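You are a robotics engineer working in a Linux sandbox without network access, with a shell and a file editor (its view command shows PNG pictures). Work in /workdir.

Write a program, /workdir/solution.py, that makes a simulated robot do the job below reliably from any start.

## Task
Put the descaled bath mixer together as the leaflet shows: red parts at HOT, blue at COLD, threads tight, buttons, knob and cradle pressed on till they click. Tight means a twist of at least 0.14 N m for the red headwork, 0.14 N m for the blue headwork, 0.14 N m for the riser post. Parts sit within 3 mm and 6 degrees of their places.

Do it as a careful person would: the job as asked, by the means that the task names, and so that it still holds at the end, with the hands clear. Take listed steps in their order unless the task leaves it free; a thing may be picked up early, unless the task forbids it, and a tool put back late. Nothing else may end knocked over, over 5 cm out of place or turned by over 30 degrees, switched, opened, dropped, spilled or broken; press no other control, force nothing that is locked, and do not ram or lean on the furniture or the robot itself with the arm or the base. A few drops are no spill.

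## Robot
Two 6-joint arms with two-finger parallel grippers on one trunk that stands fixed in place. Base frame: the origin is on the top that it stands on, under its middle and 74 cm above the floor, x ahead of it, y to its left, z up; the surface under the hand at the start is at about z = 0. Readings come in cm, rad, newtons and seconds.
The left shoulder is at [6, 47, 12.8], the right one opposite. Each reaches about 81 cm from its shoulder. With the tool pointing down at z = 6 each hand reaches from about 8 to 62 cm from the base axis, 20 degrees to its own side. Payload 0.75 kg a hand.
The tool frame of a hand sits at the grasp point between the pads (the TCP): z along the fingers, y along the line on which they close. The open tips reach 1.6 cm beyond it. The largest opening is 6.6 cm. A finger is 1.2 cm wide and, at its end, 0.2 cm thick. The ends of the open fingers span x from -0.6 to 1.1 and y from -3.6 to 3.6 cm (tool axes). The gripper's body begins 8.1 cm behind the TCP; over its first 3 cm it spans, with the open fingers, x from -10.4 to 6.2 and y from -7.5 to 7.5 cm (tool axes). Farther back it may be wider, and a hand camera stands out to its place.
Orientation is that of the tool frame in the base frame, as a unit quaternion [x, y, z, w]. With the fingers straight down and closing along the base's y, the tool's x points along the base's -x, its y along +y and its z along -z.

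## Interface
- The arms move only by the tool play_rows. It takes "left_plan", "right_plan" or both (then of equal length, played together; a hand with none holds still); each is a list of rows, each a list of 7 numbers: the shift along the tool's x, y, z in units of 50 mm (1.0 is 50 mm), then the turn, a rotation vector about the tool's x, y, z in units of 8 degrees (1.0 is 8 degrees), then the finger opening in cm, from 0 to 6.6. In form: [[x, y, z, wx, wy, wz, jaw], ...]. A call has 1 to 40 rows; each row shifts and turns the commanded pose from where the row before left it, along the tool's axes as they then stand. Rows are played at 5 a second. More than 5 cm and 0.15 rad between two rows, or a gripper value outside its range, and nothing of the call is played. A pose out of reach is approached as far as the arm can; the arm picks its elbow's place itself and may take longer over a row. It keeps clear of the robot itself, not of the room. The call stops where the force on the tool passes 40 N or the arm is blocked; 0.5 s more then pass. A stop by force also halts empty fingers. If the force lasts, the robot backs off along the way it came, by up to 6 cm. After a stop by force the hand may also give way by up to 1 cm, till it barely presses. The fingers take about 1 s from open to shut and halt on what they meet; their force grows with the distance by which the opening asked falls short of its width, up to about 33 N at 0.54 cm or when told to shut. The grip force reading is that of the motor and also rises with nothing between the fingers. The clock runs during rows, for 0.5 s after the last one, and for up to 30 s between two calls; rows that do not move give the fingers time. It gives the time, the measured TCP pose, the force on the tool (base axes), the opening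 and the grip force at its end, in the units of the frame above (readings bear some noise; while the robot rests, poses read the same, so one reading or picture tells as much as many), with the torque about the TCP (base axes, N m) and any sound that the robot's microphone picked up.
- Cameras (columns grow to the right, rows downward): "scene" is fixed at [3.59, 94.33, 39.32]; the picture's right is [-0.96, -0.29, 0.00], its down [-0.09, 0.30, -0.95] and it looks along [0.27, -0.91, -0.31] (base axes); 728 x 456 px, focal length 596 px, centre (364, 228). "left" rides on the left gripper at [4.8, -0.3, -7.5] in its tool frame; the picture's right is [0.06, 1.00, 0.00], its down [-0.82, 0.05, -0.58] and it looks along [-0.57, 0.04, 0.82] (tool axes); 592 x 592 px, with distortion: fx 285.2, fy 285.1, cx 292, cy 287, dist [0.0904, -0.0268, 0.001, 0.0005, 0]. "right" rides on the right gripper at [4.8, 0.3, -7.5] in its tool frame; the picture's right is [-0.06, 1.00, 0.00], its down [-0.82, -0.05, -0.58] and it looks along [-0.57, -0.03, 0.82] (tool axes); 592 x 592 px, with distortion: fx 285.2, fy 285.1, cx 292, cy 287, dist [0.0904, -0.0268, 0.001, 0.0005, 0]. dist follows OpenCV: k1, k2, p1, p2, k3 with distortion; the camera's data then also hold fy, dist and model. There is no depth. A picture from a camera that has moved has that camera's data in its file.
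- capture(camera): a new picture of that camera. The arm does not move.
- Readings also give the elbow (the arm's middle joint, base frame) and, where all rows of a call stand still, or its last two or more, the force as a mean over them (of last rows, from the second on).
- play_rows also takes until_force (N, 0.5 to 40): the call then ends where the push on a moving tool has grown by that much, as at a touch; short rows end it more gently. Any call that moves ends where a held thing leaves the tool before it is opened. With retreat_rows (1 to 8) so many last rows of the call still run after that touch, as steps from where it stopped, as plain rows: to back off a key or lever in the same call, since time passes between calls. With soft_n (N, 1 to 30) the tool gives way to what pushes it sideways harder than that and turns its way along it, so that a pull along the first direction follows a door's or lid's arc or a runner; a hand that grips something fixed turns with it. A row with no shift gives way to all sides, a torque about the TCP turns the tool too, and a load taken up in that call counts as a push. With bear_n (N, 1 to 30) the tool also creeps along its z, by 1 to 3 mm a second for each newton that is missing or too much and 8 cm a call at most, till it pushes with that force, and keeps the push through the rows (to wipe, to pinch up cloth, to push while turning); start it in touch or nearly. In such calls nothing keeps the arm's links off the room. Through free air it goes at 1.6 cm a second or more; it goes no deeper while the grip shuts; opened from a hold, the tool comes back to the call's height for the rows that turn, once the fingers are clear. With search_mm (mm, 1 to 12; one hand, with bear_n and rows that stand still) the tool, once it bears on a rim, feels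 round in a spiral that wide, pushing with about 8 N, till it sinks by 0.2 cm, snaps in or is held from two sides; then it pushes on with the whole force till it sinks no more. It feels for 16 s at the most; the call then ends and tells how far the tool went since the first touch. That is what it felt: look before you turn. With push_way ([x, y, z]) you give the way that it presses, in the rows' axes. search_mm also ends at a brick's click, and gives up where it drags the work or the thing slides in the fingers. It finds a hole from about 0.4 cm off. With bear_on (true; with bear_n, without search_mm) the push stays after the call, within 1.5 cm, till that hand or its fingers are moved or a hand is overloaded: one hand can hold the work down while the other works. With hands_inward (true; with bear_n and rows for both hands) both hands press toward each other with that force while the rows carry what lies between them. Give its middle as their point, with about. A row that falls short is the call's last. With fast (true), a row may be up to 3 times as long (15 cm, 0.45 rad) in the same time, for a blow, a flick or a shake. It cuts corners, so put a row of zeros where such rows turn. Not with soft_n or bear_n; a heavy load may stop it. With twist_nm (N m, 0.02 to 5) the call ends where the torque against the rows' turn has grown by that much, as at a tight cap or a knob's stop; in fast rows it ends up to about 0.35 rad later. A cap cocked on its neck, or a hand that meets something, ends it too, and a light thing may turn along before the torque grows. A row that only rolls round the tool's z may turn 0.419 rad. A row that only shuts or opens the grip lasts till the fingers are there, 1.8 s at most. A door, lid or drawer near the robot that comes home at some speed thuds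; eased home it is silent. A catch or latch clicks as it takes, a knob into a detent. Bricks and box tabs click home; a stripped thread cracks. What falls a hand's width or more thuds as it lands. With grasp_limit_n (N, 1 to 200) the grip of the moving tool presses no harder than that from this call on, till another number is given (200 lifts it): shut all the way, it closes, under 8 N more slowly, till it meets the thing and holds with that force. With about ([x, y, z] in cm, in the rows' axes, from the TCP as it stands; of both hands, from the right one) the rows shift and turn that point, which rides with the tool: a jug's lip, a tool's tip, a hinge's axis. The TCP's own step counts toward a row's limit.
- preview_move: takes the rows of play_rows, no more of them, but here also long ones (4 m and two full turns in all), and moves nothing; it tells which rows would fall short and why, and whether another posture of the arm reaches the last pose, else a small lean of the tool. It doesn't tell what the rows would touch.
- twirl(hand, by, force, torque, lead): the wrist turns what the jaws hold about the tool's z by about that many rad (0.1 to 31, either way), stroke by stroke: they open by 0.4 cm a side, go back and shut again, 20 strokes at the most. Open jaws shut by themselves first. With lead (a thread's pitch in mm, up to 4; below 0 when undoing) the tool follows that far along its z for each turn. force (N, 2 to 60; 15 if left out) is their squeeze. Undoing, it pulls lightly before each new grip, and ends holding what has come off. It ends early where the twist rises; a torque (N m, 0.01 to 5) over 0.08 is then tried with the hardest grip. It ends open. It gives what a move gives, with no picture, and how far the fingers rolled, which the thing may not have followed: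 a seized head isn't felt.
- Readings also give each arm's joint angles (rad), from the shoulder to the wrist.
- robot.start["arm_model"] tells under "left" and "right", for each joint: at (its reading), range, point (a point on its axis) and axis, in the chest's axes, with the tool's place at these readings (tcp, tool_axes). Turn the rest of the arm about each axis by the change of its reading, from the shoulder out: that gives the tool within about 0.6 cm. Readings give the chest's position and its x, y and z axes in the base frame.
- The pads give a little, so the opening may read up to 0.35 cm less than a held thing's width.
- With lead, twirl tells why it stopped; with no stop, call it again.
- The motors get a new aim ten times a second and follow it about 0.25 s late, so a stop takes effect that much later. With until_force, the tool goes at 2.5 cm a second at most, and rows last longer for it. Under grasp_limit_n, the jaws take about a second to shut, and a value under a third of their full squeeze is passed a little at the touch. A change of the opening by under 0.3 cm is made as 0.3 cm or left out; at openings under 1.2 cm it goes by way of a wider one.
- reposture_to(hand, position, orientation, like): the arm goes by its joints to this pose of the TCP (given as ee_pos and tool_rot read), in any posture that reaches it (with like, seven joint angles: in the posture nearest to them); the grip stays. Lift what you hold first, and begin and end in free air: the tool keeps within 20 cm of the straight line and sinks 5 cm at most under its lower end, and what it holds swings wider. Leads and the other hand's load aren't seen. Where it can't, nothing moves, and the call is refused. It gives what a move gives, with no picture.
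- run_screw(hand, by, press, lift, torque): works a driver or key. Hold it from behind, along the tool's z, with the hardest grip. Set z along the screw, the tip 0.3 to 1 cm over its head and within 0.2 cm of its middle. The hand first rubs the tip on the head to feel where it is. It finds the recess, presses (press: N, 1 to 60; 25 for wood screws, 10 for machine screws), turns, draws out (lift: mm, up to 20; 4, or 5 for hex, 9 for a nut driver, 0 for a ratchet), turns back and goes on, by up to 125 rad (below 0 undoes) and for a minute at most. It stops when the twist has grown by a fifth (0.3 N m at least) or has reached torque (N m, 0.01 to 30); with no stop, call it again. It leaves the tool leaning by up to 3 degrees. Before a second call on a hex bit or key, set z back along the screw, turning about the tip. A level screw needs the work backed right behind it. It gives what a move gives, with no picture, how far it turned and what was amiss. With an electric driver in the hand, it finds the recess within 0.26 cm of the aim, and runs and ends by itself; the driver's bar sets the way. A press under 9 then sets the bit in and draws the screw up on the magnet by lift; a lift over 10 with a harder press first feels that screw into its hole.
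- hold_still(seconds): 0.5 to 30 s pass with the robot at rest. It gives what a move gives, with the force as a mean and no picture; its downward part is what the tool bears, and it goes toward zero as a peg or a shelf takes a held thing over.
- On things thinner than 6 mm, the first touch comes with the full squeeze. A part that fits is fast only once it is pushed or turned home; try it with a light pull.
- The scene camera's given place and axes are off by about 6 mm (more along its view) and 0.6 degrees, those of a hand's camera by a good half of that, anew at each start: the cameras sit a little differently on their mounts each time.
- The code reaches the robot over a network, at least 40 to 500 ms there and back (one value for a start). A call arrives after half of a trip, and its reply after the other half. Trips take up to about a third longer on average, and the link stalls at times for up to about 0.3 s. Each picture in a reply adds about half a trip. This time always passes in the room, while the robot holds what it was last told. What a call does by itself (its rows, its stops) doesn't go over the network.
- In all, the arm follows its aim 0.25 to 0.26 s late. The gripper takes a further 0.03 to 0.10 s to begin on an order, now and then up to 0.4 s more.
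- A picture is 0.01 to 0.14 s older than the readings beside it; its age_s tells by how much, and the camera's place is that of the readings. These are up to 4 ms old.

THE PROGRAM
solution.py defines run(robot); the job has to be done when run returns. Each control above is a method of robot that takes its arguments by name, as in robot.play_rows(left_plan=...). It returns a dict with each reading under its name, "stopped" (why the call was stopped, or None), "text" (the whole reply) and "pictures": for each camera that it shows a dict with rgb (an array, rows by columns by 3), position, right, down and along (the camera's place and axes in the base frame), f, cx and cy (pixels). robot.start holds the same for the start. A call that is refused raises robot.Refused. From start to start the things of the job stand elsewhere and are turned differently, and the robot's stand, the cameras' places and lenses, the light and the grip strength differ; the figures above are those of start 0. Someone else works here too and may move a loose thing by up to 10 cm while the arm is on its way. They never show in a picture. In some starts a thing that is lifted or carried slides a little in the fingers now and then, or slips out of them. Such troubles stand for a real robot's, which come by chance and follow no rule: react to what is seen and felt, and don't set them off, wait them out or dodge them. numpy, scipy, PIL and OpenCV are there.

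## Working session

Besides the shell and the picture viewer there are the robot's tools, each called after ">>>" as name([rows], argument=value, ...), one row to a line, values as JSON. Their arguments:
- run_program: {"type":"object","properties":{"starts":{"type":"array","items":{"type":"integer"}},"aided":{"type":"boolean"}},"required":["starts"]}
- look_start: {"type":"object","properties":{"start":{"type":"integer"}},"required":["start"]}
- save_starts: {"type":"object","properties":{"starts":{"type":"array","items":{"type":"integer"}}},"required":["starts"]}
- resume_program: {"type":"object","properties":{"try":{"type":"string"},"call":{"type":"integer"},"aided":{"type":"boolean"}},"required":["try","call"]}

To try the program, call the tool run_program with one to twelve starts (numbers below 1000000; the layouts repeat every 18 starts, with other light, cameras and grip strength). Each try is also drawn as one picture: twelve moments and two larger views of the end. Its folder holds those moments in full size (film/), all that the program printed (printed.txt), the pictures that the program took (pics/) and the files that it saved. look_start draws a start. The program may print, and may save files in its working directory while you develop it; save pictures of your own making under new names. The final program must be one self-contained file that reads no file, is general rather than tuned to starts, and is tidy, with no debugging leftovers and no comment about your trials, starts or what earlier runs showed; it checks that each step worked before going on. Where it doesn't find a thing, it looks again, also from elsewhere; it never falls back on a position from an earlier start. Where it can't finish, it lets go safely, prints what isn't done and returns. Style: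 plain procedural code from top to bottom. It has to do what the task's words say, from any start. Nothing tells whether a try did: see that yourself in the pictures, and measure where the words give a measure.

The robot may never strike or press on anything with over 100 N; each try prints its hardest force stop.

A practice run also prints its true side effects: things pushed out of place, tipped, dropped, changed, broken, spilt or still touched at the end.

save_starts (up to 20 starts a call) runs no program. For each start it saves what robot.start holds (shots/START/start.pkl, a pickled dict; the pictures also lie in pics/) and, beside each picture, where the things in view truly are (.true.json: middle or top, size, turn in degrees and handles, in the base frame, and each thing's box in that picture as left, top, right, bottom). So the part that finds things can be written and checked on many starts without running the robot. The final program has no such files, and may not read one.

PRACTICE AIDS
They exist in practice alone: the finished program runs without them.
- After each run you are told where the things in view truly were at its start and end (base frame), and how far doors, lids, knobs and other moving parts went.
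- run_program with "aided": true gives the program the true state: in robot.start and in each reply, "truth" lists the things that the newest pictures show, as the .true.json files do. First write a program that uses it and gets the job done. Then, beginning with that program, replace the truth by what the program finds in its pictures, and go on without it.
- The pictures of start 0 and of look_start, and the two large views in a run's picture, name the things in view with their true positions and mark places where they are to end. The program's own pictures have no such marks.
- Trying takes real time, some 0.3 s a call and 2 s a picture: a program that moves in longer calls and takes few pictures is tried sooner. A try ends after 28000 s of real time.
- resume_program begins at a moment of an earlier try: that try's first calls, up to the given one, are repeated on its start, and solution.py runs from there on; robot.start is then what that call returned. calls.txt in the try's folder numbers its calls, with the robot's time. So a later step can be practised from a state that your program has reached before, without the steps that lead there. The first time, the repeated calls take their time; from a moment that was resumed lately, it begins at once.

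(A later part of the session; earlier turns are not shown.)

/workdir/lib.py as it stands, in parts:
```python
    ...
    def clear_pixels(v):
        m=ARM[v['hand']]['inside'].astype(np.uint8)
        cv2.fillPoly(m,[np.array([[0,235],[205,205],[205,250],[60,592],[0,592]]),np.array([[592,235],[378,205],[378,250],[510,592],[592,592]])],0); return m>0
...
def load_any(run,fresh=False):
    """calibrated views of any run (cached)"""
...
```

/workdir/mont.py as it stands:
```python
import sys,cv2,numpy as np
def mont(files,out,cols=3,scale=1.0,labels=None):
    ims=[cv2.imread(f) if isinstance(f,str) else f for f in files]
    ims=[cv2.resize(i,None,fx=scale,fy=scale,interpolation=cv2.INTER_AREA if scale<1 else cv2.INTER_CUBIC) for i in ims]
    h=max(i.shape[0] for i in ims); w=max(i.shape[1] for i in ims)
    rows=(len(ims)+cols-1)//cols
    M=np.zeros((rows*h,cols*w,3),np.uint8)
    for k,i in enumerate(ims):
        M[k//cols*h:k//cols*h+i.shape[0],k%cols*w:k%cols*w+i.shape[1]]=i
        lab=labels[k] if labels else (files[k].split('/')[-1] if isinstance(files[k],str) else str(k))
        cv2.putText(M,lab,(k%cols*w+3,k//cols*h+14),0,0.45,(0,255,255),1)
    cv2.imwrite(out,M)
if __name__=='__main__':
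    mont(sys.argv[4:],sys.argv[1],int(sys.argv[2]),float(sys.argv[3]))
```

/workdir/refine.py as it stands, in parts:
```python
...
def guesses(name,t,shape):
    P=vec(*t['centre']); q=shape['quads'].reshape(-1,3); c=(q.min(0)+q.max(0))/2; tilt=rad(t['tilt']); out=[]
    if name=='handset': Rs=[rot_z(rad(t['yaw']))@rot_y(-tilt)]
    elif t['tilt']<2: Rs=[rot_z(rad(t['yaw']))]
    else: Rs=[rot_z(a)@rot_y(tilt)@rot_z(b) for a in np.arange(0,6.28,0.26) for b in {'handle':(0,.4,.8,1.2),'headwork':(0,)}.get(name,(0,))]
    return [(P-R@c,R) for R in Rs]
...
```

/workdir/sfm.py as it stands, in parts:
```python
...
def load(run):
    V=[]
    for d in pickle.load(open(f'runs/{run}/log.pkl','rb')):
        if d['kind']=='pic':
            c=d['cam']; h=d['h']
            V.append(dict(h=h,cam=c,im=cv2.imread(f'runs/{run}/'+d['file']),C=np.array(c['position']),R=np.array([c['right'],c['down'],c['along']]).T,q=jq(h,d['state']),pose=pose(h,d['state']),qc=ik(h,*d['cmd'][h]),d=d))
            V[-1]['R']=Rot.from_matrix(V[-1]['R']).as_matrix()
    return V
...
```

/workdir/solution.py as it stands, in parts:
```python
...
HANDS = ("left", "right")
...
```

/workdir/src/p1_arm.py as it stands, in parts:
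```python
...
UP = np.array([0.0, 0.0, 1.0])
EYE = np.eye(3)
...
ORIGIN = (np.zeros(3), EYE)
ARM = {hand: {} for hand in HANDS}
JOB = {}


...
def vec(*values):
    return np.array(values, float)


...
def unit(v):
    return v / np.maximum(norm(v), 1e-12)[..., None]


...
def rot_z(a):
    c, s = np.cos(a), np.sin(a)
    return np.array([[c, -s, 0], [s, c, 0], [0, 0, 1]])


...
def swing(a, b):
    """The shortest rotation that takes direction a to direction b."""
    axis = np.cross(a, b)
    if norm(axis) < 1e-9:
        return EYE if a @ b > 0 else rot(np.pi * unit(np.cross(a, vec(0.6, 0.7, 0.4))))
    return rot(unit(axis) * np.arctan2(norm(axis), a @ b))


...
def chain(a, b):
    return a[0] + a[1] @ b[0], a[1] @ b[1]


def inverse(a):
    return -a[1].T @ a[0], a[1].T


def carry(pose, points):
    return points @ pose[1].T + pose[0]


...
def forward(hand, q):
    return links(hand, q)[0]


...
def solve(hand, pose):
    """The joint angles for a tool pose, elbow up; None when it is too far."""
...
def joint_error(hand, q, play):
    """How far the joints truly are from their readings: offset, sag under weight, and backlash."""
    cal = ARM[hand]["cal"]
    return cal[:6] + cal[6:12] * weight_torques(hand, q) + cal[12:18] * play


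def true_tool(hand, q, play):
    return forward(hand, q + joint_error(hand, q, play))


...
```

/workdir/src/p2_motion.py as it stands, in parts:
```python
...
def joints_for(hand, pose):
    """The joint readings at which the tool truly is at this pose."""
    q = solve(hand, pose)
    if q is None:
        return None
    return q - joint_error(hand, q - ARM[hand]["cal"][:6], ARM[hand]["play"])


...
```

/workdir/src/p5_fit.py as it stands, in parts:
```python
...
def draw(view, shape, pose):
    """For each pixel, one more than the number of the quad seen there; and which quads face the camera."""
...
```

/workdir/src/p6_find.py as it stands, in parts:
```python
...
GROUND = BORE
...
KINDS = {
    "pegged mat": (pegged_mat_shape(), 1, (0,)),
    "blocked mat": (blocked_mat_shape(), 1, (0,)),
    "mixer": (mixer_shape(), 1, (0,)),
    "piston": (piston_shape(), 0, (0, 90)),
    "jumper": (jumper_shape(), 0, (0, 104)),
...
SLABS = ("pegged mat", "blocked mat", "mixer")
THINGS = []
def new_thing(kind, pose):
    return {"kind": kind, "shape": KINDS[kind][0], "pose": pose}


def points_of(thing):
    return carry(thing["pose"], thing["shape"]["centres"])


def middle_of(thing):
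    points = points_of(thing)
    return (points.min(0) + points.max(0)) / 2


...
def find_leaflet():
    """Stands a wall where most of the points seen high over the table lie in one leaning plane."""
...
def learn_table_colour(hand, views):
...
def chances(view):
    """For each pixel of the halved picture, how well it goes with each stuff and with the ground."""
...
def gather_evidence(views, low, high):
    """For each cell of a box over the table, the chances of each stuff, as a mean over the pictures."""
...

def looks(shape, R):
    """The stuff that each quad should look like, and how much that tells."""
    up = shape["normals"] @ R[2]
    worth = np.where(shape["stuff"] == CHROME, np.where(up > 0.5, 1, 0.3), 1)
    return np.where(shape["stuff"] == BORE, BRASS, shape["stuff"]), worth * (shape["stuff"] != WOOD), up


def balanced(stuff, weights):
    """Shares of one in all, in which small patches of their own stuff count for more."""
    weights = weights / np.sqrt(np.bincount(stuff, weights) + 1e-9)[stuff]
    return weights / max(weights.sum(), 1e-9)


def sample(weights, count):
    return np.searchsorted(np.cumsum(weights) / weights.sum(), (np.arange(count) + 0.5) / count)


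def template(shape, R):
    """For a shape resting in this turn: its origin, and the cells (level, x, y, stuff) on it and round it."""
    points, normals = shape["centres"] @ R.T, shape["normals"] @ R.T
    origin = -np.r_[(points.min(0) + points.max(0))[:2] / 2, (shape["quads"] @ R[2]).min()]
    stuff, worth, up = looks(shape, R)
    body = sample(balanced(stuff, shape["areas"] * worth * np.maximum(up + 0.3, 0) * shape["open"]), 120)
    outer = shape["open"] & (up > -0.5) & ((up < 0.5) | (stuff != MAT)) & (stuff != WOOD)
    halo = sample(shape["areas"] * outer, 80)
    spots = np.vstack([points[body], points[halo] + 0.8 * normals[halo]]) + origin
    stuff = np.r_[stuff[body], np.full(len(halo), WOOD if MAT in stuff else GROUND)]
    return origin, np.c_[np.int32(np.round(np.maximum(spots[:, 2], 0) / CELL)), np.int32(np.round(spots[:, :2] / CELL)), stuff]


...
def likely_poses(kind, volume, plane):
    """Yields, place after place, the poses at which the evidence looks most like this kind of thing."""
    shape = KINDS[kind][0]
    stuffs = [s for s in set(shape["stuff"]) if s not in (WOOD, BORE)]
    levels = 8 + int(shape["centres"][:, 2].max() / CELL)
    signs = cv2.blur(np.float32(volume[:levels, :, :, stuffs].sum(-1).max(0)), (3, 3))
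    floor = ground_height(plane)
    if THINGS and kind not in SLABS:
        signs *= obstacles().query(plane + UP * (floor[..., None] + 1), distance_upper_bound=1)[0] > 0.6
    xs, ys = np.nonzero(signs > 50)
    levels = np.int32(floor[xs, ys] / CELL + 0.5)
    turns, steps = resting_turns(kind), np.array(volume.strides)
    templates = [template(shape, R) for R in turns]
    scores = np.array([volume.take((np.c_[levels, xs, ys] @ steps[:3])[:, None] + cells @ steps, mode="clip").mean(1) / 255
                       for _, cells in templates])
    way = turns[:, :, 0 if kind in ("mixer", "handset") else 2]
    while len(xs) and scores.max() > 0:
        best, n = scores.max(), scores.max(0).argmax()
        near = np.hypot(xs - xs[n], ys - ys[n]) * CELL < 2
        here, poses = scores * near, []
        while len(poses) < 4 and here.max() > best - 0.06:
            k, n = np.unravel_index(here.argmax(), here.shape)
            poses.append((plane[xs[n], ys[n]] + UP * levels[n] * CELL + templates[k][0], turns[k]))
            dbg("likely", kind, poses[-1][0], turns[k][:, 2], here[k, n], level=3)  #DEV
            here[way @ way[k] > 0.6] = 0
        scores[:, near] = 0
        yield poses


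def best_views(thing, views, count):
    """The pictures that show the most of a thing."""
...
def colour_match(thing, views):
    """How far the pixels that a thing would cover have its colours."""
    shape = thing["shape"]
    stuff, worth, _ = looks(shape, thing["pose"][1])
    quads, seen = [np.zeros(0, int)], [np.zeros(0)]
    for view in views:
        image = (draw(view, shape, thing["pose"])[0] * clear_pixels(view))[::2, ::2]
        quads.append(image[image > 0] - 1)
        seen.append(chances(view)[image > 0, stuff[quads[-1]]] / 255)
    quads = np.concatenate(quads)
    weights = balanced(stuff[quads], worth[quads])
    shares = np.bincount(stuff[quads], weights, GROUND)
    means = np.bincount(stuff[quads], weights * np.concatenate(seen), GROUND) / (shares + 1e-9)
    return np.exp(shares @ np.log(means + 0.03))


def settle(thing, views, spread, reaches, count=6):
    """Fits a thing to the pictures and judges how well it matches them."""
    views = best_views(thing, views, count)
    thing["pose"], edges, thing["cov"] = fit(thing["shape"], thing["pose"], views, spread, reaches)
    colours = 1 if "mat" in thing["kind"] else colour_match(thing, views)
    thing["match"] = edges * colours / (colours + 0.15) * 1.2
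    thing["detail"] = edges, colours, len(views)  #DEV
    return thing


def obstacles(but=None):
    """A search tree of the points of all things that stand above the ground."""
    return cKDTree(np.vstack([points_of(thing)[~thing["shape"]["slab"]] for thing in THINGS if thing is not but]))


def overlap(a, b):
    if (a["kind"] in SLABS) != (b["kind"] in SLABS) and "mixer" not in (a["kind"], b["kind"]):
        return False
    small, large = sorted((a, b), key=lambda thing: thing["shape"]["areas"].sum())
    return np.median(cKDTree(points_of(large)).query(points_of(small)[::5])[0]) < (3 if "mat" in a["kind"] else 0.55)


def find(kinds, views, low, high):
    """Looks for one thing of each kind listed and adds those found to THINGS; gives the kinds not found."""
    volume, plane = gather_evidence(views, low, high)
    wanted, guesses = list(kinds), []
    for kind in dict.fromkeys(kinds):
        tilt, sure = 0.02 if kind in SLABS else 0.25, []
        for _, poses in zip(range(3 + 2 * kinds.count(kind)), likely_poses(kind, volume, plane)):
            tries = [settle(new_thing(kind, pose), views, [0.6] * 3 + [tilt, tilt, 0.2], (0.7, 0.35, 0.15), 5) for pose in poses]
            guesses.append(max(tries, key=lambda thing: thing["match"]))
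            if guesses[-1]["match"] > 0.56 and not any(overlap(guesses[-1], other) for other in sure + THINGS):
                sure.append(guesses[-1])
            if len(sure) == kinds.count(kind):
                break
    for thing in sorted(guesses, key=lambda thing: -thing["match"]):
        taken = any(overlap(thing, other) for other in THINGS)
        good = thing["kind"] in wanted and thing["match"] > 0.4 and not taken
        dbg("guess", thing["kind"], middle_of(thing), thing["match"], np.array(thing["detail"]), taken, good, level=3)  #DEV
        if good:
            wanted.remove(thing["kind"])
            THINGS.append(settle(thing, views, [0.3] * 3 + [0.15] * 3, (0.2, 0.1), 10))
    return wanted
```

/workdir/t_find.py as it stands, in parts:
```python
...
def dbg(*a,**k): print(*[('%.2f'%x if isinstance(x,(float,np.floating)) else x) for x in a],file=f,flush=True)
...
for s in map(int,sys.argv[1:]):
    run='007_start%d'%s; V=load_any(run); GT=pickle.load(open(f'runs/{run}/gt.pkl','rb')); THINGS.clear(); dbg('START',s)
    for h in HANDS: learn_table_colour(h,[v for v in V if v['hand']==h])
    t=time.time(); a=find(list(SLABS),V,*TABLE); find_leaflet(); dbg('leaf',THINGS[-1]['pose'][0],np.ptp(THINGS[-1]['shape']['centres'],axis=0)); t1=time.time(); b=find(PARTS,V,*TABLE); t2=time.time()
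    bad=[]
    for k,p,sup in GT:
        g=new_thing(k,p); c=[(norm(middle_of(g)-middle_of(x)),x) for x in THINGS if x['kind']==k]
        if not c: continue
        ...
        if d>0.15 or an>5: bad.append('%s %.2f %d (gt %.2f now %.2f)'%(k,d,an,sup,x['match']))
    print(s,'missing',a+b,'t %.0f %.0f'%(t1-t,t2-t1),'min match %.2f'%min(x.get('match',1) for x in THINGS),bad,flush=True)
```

```bash
cd /workdir && python3 - <<'E'
from lib import *
for s,ks in ((0,['shroud']),(7,['shroud','handset']),(2,['blue headwork']),(11,['shroud']),(3,['jumper'])): 
    for k,p,sup in pickle.load(open(f'runs/007_start{s}/gt.pkl','rb')):
        if k in ks: print('GT',s,k,p[0],p[1][:,2])
E
awk '/START 0/,/START 1/' find0.txt | grep -E "shroud" | cut -c1-120; echo; awk '/START 7/,/START 9/' find5.txt | grep -E "shroud|handset" | cut -c1-120;echo; awk '/START 2/,/START 3/' find0.txt | grep -E "blue head" | cut -c1-120; echo;  awk '/START 11/,/START 99/' find5.txt | grep -E "shroud" | cut -c1-120
```

```text
GT 0 shroud [48.07 41.73  0.5 ] [0.16 0.19 0.97]
GT 0 shroud [42.79 20.94  0.78] [-0.03 -0.37  0.93]
GT 7 shroud [39.43 30.28  1.11] [ 0. -0.  1.]
GT 7 shroud [37.94 36.57  0.82] [-0.03  0.28  0.96]
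GT 7 handset [ 48.38 -35.27   4.83] [-0.11 -0.01  0.99]
GT 2 blue headwork [32.02 25.36  0.93] [0. 0. 1.]
GT 11 shroud [41.99 31.65  1.01] [ 0.01 -0.    1.  ]
GT 11 shroud [25.31 40.2   0.66] [-0.18  0.14  0.97]
GT 3 jumper [28.21 39.88  0.97] [-0.   -0.01  1.  ]
GT 3 jumper [12.98 32.39  0.39] [-0.43 -0.1   0.9 ]
likely shroud [47.44 41.61  0.7 ] [-0.34 -0.06  0.94] 0.44
likely shroud [45.27 41.95  2.07] [ 0.89 -0.44 -0.1 ] 0.39
likely shroud [47.08 40.64  2.07] [ 0.79  0.6  -0.1 ] 0.39
likely shroud [36.64 -0.81  2.7 ] [-0.34  0.06  0.94] 0.43
likely shroud [35.55 -1.83  4.07] [ 0.52  0.85 -0.1 ] 0.38
likely shroud [36.    0.68  4.07] [ 0.   -0.99 -0.1 ] 0.37
likely shroud [29.72  4.24  2.7 ] [-0.22  0.26  0.94] 0.42
likely shroud [30.33  5.15  4.07] [-0.89 -0.44 -0.1 ] 0.39
likely shroud [30.92  3.44  4.07] [-0.79  0.6  -0.1 ] 0.38
likely shroud [28.47  5.15  4.07] [ 0.89 -0.44 -0.1 ] 0.38
likely shroud [29.72 -3.44  2.7 ] [-0.22 -0.26  0.94] 0.42
likely shroud [29.2  -2.12  4.07] [ 0.   -0.99 -0.1 ] 0.40
likely shroud [28.14 -4.39  4.07] [ 0.99 -0.09 -0.1 ] 0.40
likely shroud [28.75 -5.43  4.07] [ 0.52  0.85 -0.1 ] 0.39
likely shroud [ 21.2 -32.8   0.8] [0. 0. 1.] 0.42
likely shroud [ 19.48 -34.56   2.07] [ 0.79  0.6  -0.1 ] 0.39
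likely shroud [ 23.72 -34.16   2.87] [-0.79  0.6  -0.1 ] 0.38
likely shroud [ 19.32 -30.8    2.07] [ 0.67 -0.73 -0.1 ] 0.38
likely shroud [42.28 20.56  0.7 ] [ 0.22 -0.26  0.94] 0.42
likely shroud [42.09 19.8   2.07] [-0.18  0.98 -0.1 ] 0.37
likely shroud [41.27 21.15  2.07] [ 0.89 -0.44 -0.1 ] 0.36
likely shroud [ 30.24 -33.61   1.5 ] [-0.34  0.06  0.94] 0.42
likely shroud [ 28.47 -33.25   2.87] [ 0.89 -0.44 -0.1 ] 0.38
likely shroud [ 29.6  -32.52   2.87] [ 0.   -0.99 -0.1 ] 0.37
likely shroud [ 29.08 -33.76   2.87] [ 0.79  0.6  -0.1 ] 0.37
guess shroud [42.78 20.69  2.06] 0.63 [0.65 0.66 5.  ] False True
guess shroud [47.9  41.78  1.96] 0.37 [0.44 0.34 5.  ] False False
guess shroud [ 21.18 -33.21   1.28] 0.28 [0.31 0.48 5.  ] True False
guess shroud [29.42 -4.44  3.16] 0.25 [0.44 0.14 5.  ] False False
guess shroud [36.07 -0.11  3.83] 0.23 [0.29 0.28 5.  ] False False
guess shroud [30.27  3.39  4.05] 0.23 [0.3  0.27 5.  ] False False
guess shroud [ 29.69 -33.33   2.51] 0.17 [0.23 0.22 5.  ] False False

likely shroud [39.6 30.4  0.8] [0. 0. 1.] 0.49
likely shroud [ 40.64 -41.21   1.5 ] [-0.34  0.06  0.94] 0.43
likely shroud [ 38.54 -41.59   2.87] [ 0.99 -0.09 -0.1 ] 0.42
likely shroud [ 39.6  -40.52   2.87] [ 0.   -0.99 -0.1 ] 0.39
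likely shroud [ 40.52 -42.96   2.87] [-0.79  0.6  -0.1 ] 0.38
likely shroud [ 40.2  -37.28   1.5 ] [-0.3   0.17  0.94] 0.43
likely shroud [ 39.15 -37.83   2.87] [ 0.52  0.85 -0.1 ] 0.41
likely shroud [ 39.34 -36.77   2.87] [ 0.36 -0.93 -0.1 ] 0.41
likely shroud [ 38.14 -35.99   2.87] [ 0.99 -0.09 -0.1 ] 0.39
likely shroud [ 33.6  -22.16   1.5 ] [ 0.   -0.34  0.94] 0.43
likely shroud [ 32.68 -23.36   2.87] [ 0.79  0.6  -0.1 ] 0.39
likely shroud [ 34.28 -22.4    2.87] [-0.67 -0.73 -0.1 ] 0.39
likely shroud [ 34.12 -23.36   2.87] [-0.79  0.6  -0.1 ] 0.38
likely shroud [ 45.84 -25.99   1.5 ] [-0.34 -0.06  0.94] 0.43
likely shroud [ 45.53 -26.85   2.87] [-0.89 -0.44 -0.1 ] 0.39
likely shroud [ 44.92 -26.16   2.87] [-0.79  0.6  -0.1 ] 0.39
likely shroud [ 42.87 -26.45   2.87] [ 0.89 -0.44 -0.1 ] 0.38
likely shroud [ 42.03 -35.02   1.5 ] [-0.12  0.32  0.94] 0.43
likely shroud [ 41.06 -32.77   2.87] [-0.36 -0.93 -0.1 ] 0.41
likely shroud [ 39.27 -33.65   2.87] [ 0.89 -0.44 -0.1 ] 0.40
likely shroud [ 43.06 -33.99   2.87] [-0.99 -0.09 -0.1 ] 0.40
likely shroud [ 39.97 -35.02   1.5 ] [0.12 0.32 0.94] 0.42
likely shroud [ 40.   -32.92   2.87] [ 0.   -0.99 -0.1 ] 0.41
likely shroud [ 39.15 -36.23   2.87] [ 0.52  0.85 -0.1 ] 0.40
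likely shroud [ 38.87 -34.05   2.87] [ 0.89 -0.44 -0.1 ] 0.40
likely handset [ 48.5  -35.37   4.67] [ 0.87 -0.02  0.5 ] 0.61
likely handset [ 48.17 -35.01   4.67] [-0.86 -0.05  0.5 ] 0.57
likely handset [ 47.96 -35.75   4.67] [0.86 0.08 0.5 ] 0.52
likely handset [ 48.52 -37.74   4.2 ] [0. 0. 1.] 0.48
likely handset [ 48.63 -36.95   4.2 ] [0. 0. 1.] 0.49
likely handset [ 48.03 -35.21   4.67] [-0.86 -0.08  0.5 ] 0.47
likely handset [47.23  4.4   3.87] [-0.86 -0.08  0.5 ] 0.49
likely handset [48.31  0.52  3.87] [-0.86 -0.11  0.5 ] 0.46
guess shroud [39.44 30.28  2.63] 0.70 [0.7  0.74 5.  ] False True
guess handset [ 49.4  -33.44   3.58] 0.54 [0.55 0.66 5.  ] False True
guess handset [ 48.7  -34.26   3.39] 0.50 [0.49 0.76 5.  ] True False
guess handset [ 47.17 -33.57   3.6 ] 0.48 [0.47 0.82 5.  ] True False
guess handset [ 47.44 -38.01   3.43] 0.40 [0.5 0.3 5. ] True False
guess handset [48.77  2.97  2.62] 0.32 [0.34 0.5  5.  ] False False
guess shroud [ 39.3  -37.12   2.12] 0.20 [0.31 0.17 5.  ] False False
guess shroud [ 40.07 -41.01   1.73] 0.19 [0.29 0.19 5.  ] False False
guess shroud [ 34.03 -22.94   2.78] 0.19 [0.3  0.17 5.  ] False False
guess shroud [ 45.66 -26.14   2.73] 0.18 [0.22 0.33 5.  ] False False
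guess shroud [ 39.63 -35.34   2.16] 0.14 [0.27 0.11 5.  ] False False
guess shroud [ 41.94 -34.26   3.45] 0.13 [0.21 0.16 5.  ] False False

likely blue headwork [36.12 30.94  1.63] [-0.68  0.71 -0.17] 0.57
guess blue headwork [33.81 33.32  1.44] 0.56 [0.69 0.33 5.  ] True False

likely shroud [42.  31.6  0.8] [0. 0. 1.] 0.47
likely shroud [24.52 40.16  0.7 ] [-0.22 -0.26  0.94] 0.44
likely shroud [24.31 38.2   2.07] [ 0.18  0.98 -0.1 ] 0.40
likely shroud [26.92 39.04  2.87] [-0.79  0.6  -0.1 ] 0.38
likely shroud [23.88 39.03  2.07] [ 0.96  0.27 -0.1 ] 0.38
likely shroud [26.56 39.21  1.5 ] [ 0.34 -0.06  0.94] 0.43
likely shroud [25.91 36.6   2.87] [ 0.18  0.98 -0.1 ] 0.39
likely shroud [27.86 40.03  2.87] [-0.36 -0.93 -0.1 ] 0.38
likely shroud [28.12 39.43  2.87] [-0.96  0.27 -0.1 ] 0.38
likely shroud [ 21.2 -25.2   0.8] [0. 0. 1.] 0.42
likely shroud [ 19.15 -27.03   2.87] [ 0.52  0.85 -0.1 ] 0.41
likely shroud [ 18.14 -25.99   2.87] [ 0.99 -0.09 -0.1 ] 0.39
likely shroud [ 23.72 -26.57   2.87] [-0.96  0.27 -0.1 ] 0.37
likely shroud [ 17.6  -33.76   1.5 ] [ 0.   -0.34  0.94] 0.42
likely shroud [ 15.34 -33.19   2.07] [ 0.99 -0.09 -0.1 ] 0.40
likely shroud [ 18.09 -36.6    2.87] [-0.18  0.98 -0.1 ] 0.39
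likely shroud [ 16.4  -32.12   2.07] [ 0.   -0.99 -0.1 ] 0.37
likely shroud [ 29.36 -31.59   1.5 ] [ 0.34 -0.06  0.94] 0.42
likely shroud [ 30.45 -32.23   2.87] [-0.52  0.85 -0.1 ] 0.40
likely shroud [ 30.66 -31.59   2.87] [-0.99 -0.09 -0.1 ] 0.39
likely shroud [ 27.95 -32.63   2.87] [ 0.52  0.85 -0.1 ] 0.38
likely shroud [ 26.4 -24.8   0.8] [0. 0. 1.] 0.42
likely shroud [ 26.31 -26.6    2.87] [ 0.18  0.98 -0.1 ] 0.38
likely shroud [ 26.92 -25.76   2.87] [-0.79  0.6  -0.1 ] 0.38
likely shroud [ 24.14 -25.19   2.87] [ 0.99 -0.09 -0.1 ] 0.38
guess shroud [42.   31.66  2.55] 0.66 [0.67 0.65 5.  ] False True
guess shroud [ 26.16 -25.2    2.14] 0.52 [0.54 0.6  5.  ] True False
guess shroud [25.18 40.22  1.63] 0.44 [0.47 0.53 5.  ] False True
guess shroud [ 21.23 -24.96   1.7 ] 0.37 [0.4  0.51 5.  ] True False
guess shroud [ 17.61 -33.7    2.94] 0.28 [0.35 0.31 3.  ] False False
guess shroud [25.42 39.1   2.65] 0.25 [0.33 0.26 5.  ] False False
guess shroud [ 28.62 -31.94   3.3 ] 0.21 [0.32 0.19 5.  ] False False
```

```bash
cd /workdir && python3 - <<'E'
s=open('src/p6_find.py').read()
s=s.replace('''    scores = np.array([volume.take((np.c_[levels, xs, ys] @ steps[:3])[:, None] + cells @ steps, mode="clip").mean(1) / 255
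                       for _, cells in templates])
    way = turns[:, :, 0 if kind in ("mixer", "handset") else 2]
''','''    scores = np.zeros((len(turns), len(xs)))
    for k, (_, cells) in enumerate(templates):
        seen = volume.take((np.c_[levels, xs, ys] @ steps[:3])[:, None] + cells @ steps, mode="clip")
        groups = np.float32(cells[:, 3:] == np.unique(cells[:, 3]))
        shares = np.sqrt(groups.sum(0))
        scores[k] = np.exp(np.log(seen @ groups / groups.sum(0) / 255 + 0.01) @ shares / shares.sum())
    ways = turns[:, :, [2, 0] if KINDS[kind][1] in (1, 2) else [2]]
''')
s=s.replace("while len(poses) < 4 and here.max() > best - 0.06:","while len(poses) < 5 and here.max() > 0.75 * best:")
s=s.replace("here[way @ way[k] > 0.6] = 0","here[(ways * ways[k]).sum(1).min(1) > 0.95] = 0")
s=s.replace('''    if THINGS and kind not in SLABS:
        signs *= obstacles().query(plane + UP * (floor[..., None] + 1), distance_upper_bound=1)[0] > 0.6
''','''    known = [thing for thing in THINGS if "mat" not in thing["kind"]]
    if known and kind not in SLABS:
        signs *= solid(known).query(plane + UP * (floor[..., None] + 1), distance_upper_bound=1)[0] > 0.6
''')
s=s.replace('''def obstacles(but=None):
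    """A search tree of the points of all things that stand above the ground."""
    return cKDTree(np.vstack([points_of(thing)[~thing["shape"]["slab"]] for thing in THINGS if thing is not but]))
''','''def solid(things):
    """A search tree of the things' points that stand above the ground."""
    return cKDTree(np.vstack([points_of(thing)[~thing["shape"]["slab"]] for thing in things]))
''')
a=s.index('    quads = np.concatenate(quads)'); b=s.index('def settle(')
s=s[:a]+'''    quads = np.concatenate(quads)
    counts = np.bincount(stuff[quads], worth[quads], GROUND)
    means = np.bincount(stuff[quads], worth[quads] * np.concatenate(seen), GROUND) / (counts + 1e-9)
    doubt = np.maximum(1 - means / np.where(np.arange(GROUND) == BLACK, 0.3, 0.5), 0) * counts / (counts + 15)
    return np.prod(1 - doubt * np.where(np.isin(np.arange(GROUND), (CHROME, BLACK)), 0.4, 0.8))


'''+s[b:]
s=s.replace('edges * colours / (colours + 0.15) * 1.2','edges * colours')
s=s.replace('''    wanted, guesses = list(kinds), []
''','''    wanted, guesses = list(kinds), []

    def accept(thing, least):
        taken = any(overlap(thing, other) for other in THINGS)
        dbg("guess", thing["kind"], middle_of(thing), thing["match"], np.array(thing["detail"]), taken, level=3)  #DEV
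        if thing["kind"] in wanted and thing["match"] > least and not taken:
            wanted.remove(thing["kind"])
            THINGS.append(settle(thing, views, [0.3] * 3 + [0.15] * 3, (0.2, 0.1), 10))

''')
a=s.index('    for kind in dict.fromkeys(kinds):')
s=s[:a]+'''    for kind in sorted(set(kinds), key=lambda kind: (-KINDS[kind][0]["areas"].sum(), kind)):
        tilt = 0.02 if kind in SLABS else 0.25
        for _, poses in zip(range(3 + 2 * kinds.count(kind)), likely_poses(kind, volume, plane)):
            tries = [settle(new_thing(kind, pose), views, [0.6] * 3 + [tilt, tilt, 0.2], (0.7, 0.35, 0.15), 5) for pose in poses]
            guesses.append(max(tries, key=lambda thing: thing["match"]))
            accept(guesses[-1], 0.6)
            if kind not in wanted:
                break
    for thing in sorted(guesses, key=lambda thing: -thing["match"]):
        accept(thing, 0.42)
    return wanted


def level_world(views):
    """Corrects the calibrated frame so that the mats and the board lie at height zero."""
    feet = np.vstack([carry(thing["pose"], vec((-7, 0, 0), (7, 0, 0))) for thing in THINGS if thing["kind"] in SLABS])
    firm = np.vstack([np.c_[feet[:, :2], np.ones(len(feet))], 5 * EYE[:2]])
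    a, b, c = np.linalg.lstsq(firm, np.r_[feet[:, 2], 0, 0], rcond=None)[0]
    dbg("level", a, b, c, feet[:, 2] - firm[:-2] @ vec(a, b, c))  #DEV
    JOB["level"] = -c * UP, swing(unit(vec(-a, -b, 1)), UP)
    for thing in THINGS:
        thing["pose"] = chain(JOB["level"], thing["pose"])
    for view in views:
        view["camera"] = chain(JOB["level"], view["camera"])
    JOB["cloud"] = carry(JOB["level"], JOB["cloud"])
'''
open('src/p6_find.py','w').write(s)
s=open('src/p1_arm.py').read()
s=s.replace("JOB = {}\n",'JOB = {"level": ORIGIN}\n').replace("    return forward(hand, q + joint_error(hand, q, play))",'    return chain(JOB["level"], forward(hand, q + joint_error(hand, q, play)))')
open('src/p1_arm.py','w').write(s)
s=open('src/p2_motion.py').read()
s=s.replace('''    q = solve(hand, pose)
    if q is None:''','''    q = solve(hand, chain(inverse(JOB["level"]), pose))
    if q is None:''')
open('src/p2_motion.py','w').write(s)
s=open('t_find.py').read()
s=s.replace("find_leaflet();","level_world(V); find_leaflet();").replace("g=new_thing(k,p);","p=chain(JOB['level'],p); g=new_thing(k,p);").replace("run='007_start%d'%s;","JOB['level']=ORIGIN; run='007_start%d'%s;")
s=s.replace("'min match %.2f'%min(x.get('match',1) for x in THINGS)","[(x['kind'],round(float(x['match']),2)) for x in THINGS if x.get('match',1)<0.55]")
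open('t_find.py','w').write(s)
E
python3 t_find.py 0 1 2 3 & python3 t_find.py 5 7 9 11; wait; grep -h "^level" find*.txt
```

```text
5 missing ['piston', 'jumper', 'shroud', 'shroud'] t 8 16 [('red button', 0.46), ('jumper', 0.43)] ['jumper 80.07 116 (gt 0.69 now 0.43)', 'jumper 74.17 117 (gt 0.70 now 0.43)']
0 missing ['jumper', 'jumper', 'shroud', 'shroud'] t 8 20 [('riser', 0.52), ('red button', 0.5), ('piston', 0.51)] []
7 missing ['shroud', 'shroud', 'handle'] t 10 17 [('red button', 0.52)] ['mixer 1.16 0 (gt 0.35 now 0.64)', 'handle 14.69 25 (gt 0.64 now 0.66)']
1 missing ['shroud', 'shroud', 'handle'] t 8 18 [('blue button', 0.54), ('red button', 0.51)] ['jumper 0.23 1 (gt 0.76 now 0.72)', 'handle 11.64 33 (gt 0.68 now 0.69)']
9 missing ['shroud', 'shroud'] t 9 16 [('knob', 0.41), ('red button', 0.49), ('blue button', 0.48), ('jumper', 0.38), ('jumper', 0.4)] ['jumper 63.54 109 (gt 0.74 now 0.40)', 'jumper 73.03 109 (gt 0.71 now 0.40)']
2 missing ['shroud', 'shroud', 'red button'] t 8 16 [] []
11 missing ['jumper', 'shroud', 'shroud'] t 7 16 [('red button', 0.52), ('jumper', 0.44)] ['jumper 77.58 119 (gt 0.75 now 0.44)', 'jumper 71.03 119 (gt 0.76 now 0.44)']
3 missing ['jumper', 'shroud', 'shroud'] t 8 15 [('red button', 0.52)] ['jumper 17.17 6 (gt 0.74 now 0.62)', 'jumper 0.20 25 (gt 0.69 now 0.62)']
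level 0.00 0.01 -0.15 [ 0.02  0.01  0.01 -0.02 -0.02  0.01]
level -0.00 0.00 -0.02 [ 0.04  0.01 -0.   -0.02 -0.02 -0.01]
level -0.00 0.00 -0.00 [ 0.03  0.02 -0.01 -0.01 -0.02  0.  ]
level 0.00 0.00 -0.11 [-0.01  0.03 -0.02  0.    0.   -0.01]
level 0.00 0.00 -0.26 [ 0.05  0.01 -0.   -0.03 -0.02 -0.01]
level 0.00 0.00 0.05 [ 0.02  0.05 -0.01 -0.03 -0.02 -0.01]
level 0.00 0.00 -0.27 [ 0.04  0.03 -0.01 -0.03 -0.02 -0.02]
level -0.00 0.00 0.07 [ 0.03 -0.02 -0.    0.   -0.01 -0.  ]
```

```bash
cd /workdir && cat > t_grp.py <<'E'
from lib import *
import collections
NM='brass chrome red blue white wood mat black ground'.split(); A=collections.defaultdict(list); B=collections.defaultdict(list)
for s in (0,1,3,5,7,9):
    run='007_start%d'%s; V=load_any(run); GT=pickle.load(open(f'runs/{run}/gt.pkl','rb'))
    for h in HANDS: learn_table_colour(h,[v for v in V if v['hand']==h])
    vol,plane=gather_evidence(V,*TABLE)
    for k,p,sup in GT:
        if 'headwork' in k: p=(p[0],p[1]@rot_z(np.pi/2))
        t=new_thing(k,p); o,c=template(t['shape'],p[1]); b=np.round((p[0]-o-np.r_[TABLE[0],0])/CELL).astype(int)
        e=vol[np.clip(c[:,0]+b[2],0,31),c[:,1]+b[0],c[:,2]+b[1],c[:,3]]/255; key=k.split()[-1]+('' if p[1][2,2]>0.7 else ' lying')
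        for g in np.unique(c[:,3]): A[key,NM[g]].append((e[c[:,3]==g].mean(),(c[:,3]==g).sum()))
        stuff,worth,_=looks(t['shape'],p[1]); Q=[];S=[]
        for v in best_views(t,V,5):
            im=(draw(v,t['shape'],p)[0]*clear_pixels(v))[::2,::2]; Q.append(im[im>0]-1); S.append(chances(v)[im>0,stuff[Q[-1]]]/255)
        Q=np.concatenate(Q); S=np.concatenate(S)
        for g in np.unique(stuff[Q]): m=stuff[Q]==g; B[key,NM[g]].append((np.average(S[m],weights=worth[Q][m]),worth[Q][m].sum()))
last=None
for k in sorted(set(A)|set(B)):
    if k[0]!=last: print('\n'+k[0],end=': '); last=k[0]
    f=lambda x:'%.2f-%.2f n%d'%(min(a for a,b in x),max(a for a,b in x),np.mean([b for a,b in x])) if x else '-'
    print(k[1],f(A[k]),'/',f(B[k]),end=' | ')
E
python3 t_grp.py
```

```text
button: blue 0.67-0.85 n99 / 0.85-0.97 n703 | chrome 0.00-0.20 n21 / 0.00-0.59 n17 | ground 0.64-0.75 n80 / - | red 0.80-0.93 n99 / 0.91-0.99 n658 | 
cradle: chrome 0.62-0.78 n120 / 0.72-0.80 n1840 | ground 0.58-0.74 n80 / - | 
handle: black 0.17-0.53 n35 / 0.25-0.96 n76 | chrome 0.58-0.75 n85 / 0.72-0.88 n1303 | ground 0.36-0.67 n80 / - | 
handset: brass 0.79-0.83 n16 / 0.75-0.96 n296 | chrome 0.64-0.72 n52 / 0.71-0.79 n3272 | ground 0.36-0.46 n80 / - | white 0.65-0.86 n52 / 0.83-0.94 n3577 | 
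headwork lying: blue 0.70-0.81 n36 / 0.79-0.95 n327 | brass 0.67-0.86 n84 / 0.81-0.90 n1472 | ground 0.58-0.70 n80 / - | red 0.74-0.88 n36 / 0.90-0.98 n310 | 
jumper: black 0.02-0.22 n42 / 0.07-0.57 n29 | brass 0.62-0.82 n78 / 0.81-0.99 n513 | ground 0.69-0.79 n80 / - | 
jumper lying: black 0.71-0.71 n58 / 0.94-0.94 n172 | brass 0.71-0.71 n62 / 0.72-0.72 n222 | ground 0.66-0.66 n80 / - | 
knob: ground 0.66-0.79 n80 / - | white 0.67-0.78 n120 / 0.79-0.86 n818 | 
knob lying: brass - / 0.01-0.01 n2 | ground 0.63-0.63 n80 / - | white 0.78-0.78 n120 / 0.92-0.92 n965 | 
mixer: brass 0.12-0.50 n34 / 0.20-0.75 n1309 | chrome 0.55-0.70 n86 / 0.56-0.77 n6962 | ground 0.26-0.43 n80 / - | 
piston: black 0.01-0.05 n35 / 0.04-0.30 n82 | brass 0.65-0.80 n85 / 0.75-0.90 n664 | ground 0.73-0.79 n80 / - | 
piston lying: black 0.23-0.23 n40 / 0.41-0.41 n179 | brass 0.71-0.71 n80 / 0.78-0.78 n646 | ground 0.62-0.62 n80 / - | 
riser: brass 0.45-0.46 n32 / 0.78-0.85 n269 | chrome 0.30-0.32 n88 / 0.37-0.41 n1592 | ground 0.67-0.74 n80 / - | 
riser lying: brass 0.31-0.43 n30 / 0.76-0.85 n184 | chrome 0.71-0.81 n89 / 0.75-0.87 n2631 | ground 0.37-0.65 n80 / - | 
shroud: black 0.23-0.50 n18 / 0.59-0.92 n97 | brass 0.01-0.03 n35 / - | chrome 0.45-0.71 n65 / 0.56-0.78 n1505 | ground 0.40-0.64 n80 / - | 
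```

```bash
cd /workdir && python3 - <<'E'
s=open('src/p6_find.py').read()
a=s.index('def looks('); b=s.index('def sample(')
s=s[:a]+'''def telling(shape, R):
    """How much the colour of each quad tells; steep chrome mirrors the table."""
    level = shape["normals"] @ R[2] > 0.5
    return np.where(level, vec(1, 1, 1, 1, 1, 0, 1, 1, 0)[shape["stuff"]], vec(1, 0.2, 1, 1, 1, 0, 1, 0, 0)[shape["stuff"]])


'''+s[b:]
s=s.replace('''    stuff, worth, up = looks(shape, R)
    body = sample(balanced(stuff, shape["areas"] * worth * np.maximum(up + 0.3, 0) * shape["open"]), 120)
''','''    stuff, up = shape["stuff"], normals[:, 2]
    weights = shape["areas"] * telling(shape, R) * np.maximum(up + 0.3, 0) * shape["open"]
    body = sample(weights / np.sqrt(np.bincount(stuff, weights) + 0.1)[stuff], 120)
''')
s=s.replace('''        shares = np.sqrt(groups.sum(0))
        scores[k] = np.exp(np.log(seen @ groups / groups.sum(0) / 255 + 0.01) @ shares / shares.sum())
''','''        scores[k] = np.exp(np.log(seen @ groups / groups.sum(0) / 255 + 0.02) @ groups.mean(0))
''')
s=s.replace('''    stuff, worth, _ = looks(shape, thing["pose"][1])
''','''    stuff, worth = shape["stuff"], telling(shape, thing["pose"][1])
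''')
s=s.replace("np.bincount(stuff[quads], worth[quads], GROUND)","np.bincount(stuff[quads], worth[quads], BORE + 1)").replace("np.concatenate(seen), GROUND)","np.concatenate(seen), BORE + 1)")
a=s.index('    doubt = np.maximum(1 - means'); b=s.index('def settle(')
s=s[:a]+'''    vague = np.isin(np.arange(BORE + 1), (CHROME, BLACK))
    doubt = np.maximum(1 - means / np.where(vague, 0.4, 0.55), 0) * counts / (counts + np.where(vague, 60, 15))
    return np.prod(1 - 0.8 * doubt)


'''+s[b:]
open('src/p6_find.py','w').write(s)
E
python3 t_find.py 0 1 2 3 & python3 t_find.py 5 7 9 11; wait
```

```text
5 missing [] t 8 14 [('red button', 0.5)] []
0 missing [] t 8 17 [] []
7 missing [] t 8 14 [] ['mixer 1.16 0 (gt 0.35 now 0.64)']
1 missing [] t 8 13 [] ['jumper 0.24 1 (gt 0.76 now 0.74)']
9 missing [] t 9 13 [('red button', 0.54), ('blue button', 0.52)] []
2 missing [] t 9 15 [('red button', 0.53)] []
11 missing [] t 8 12 [] ['riser 0.16 0 (gt 0.66 now 0.66)']
3 missing [] t 8 14 [] ['jumper 0.20 25 (gt 0.69 now 0.62)']
```

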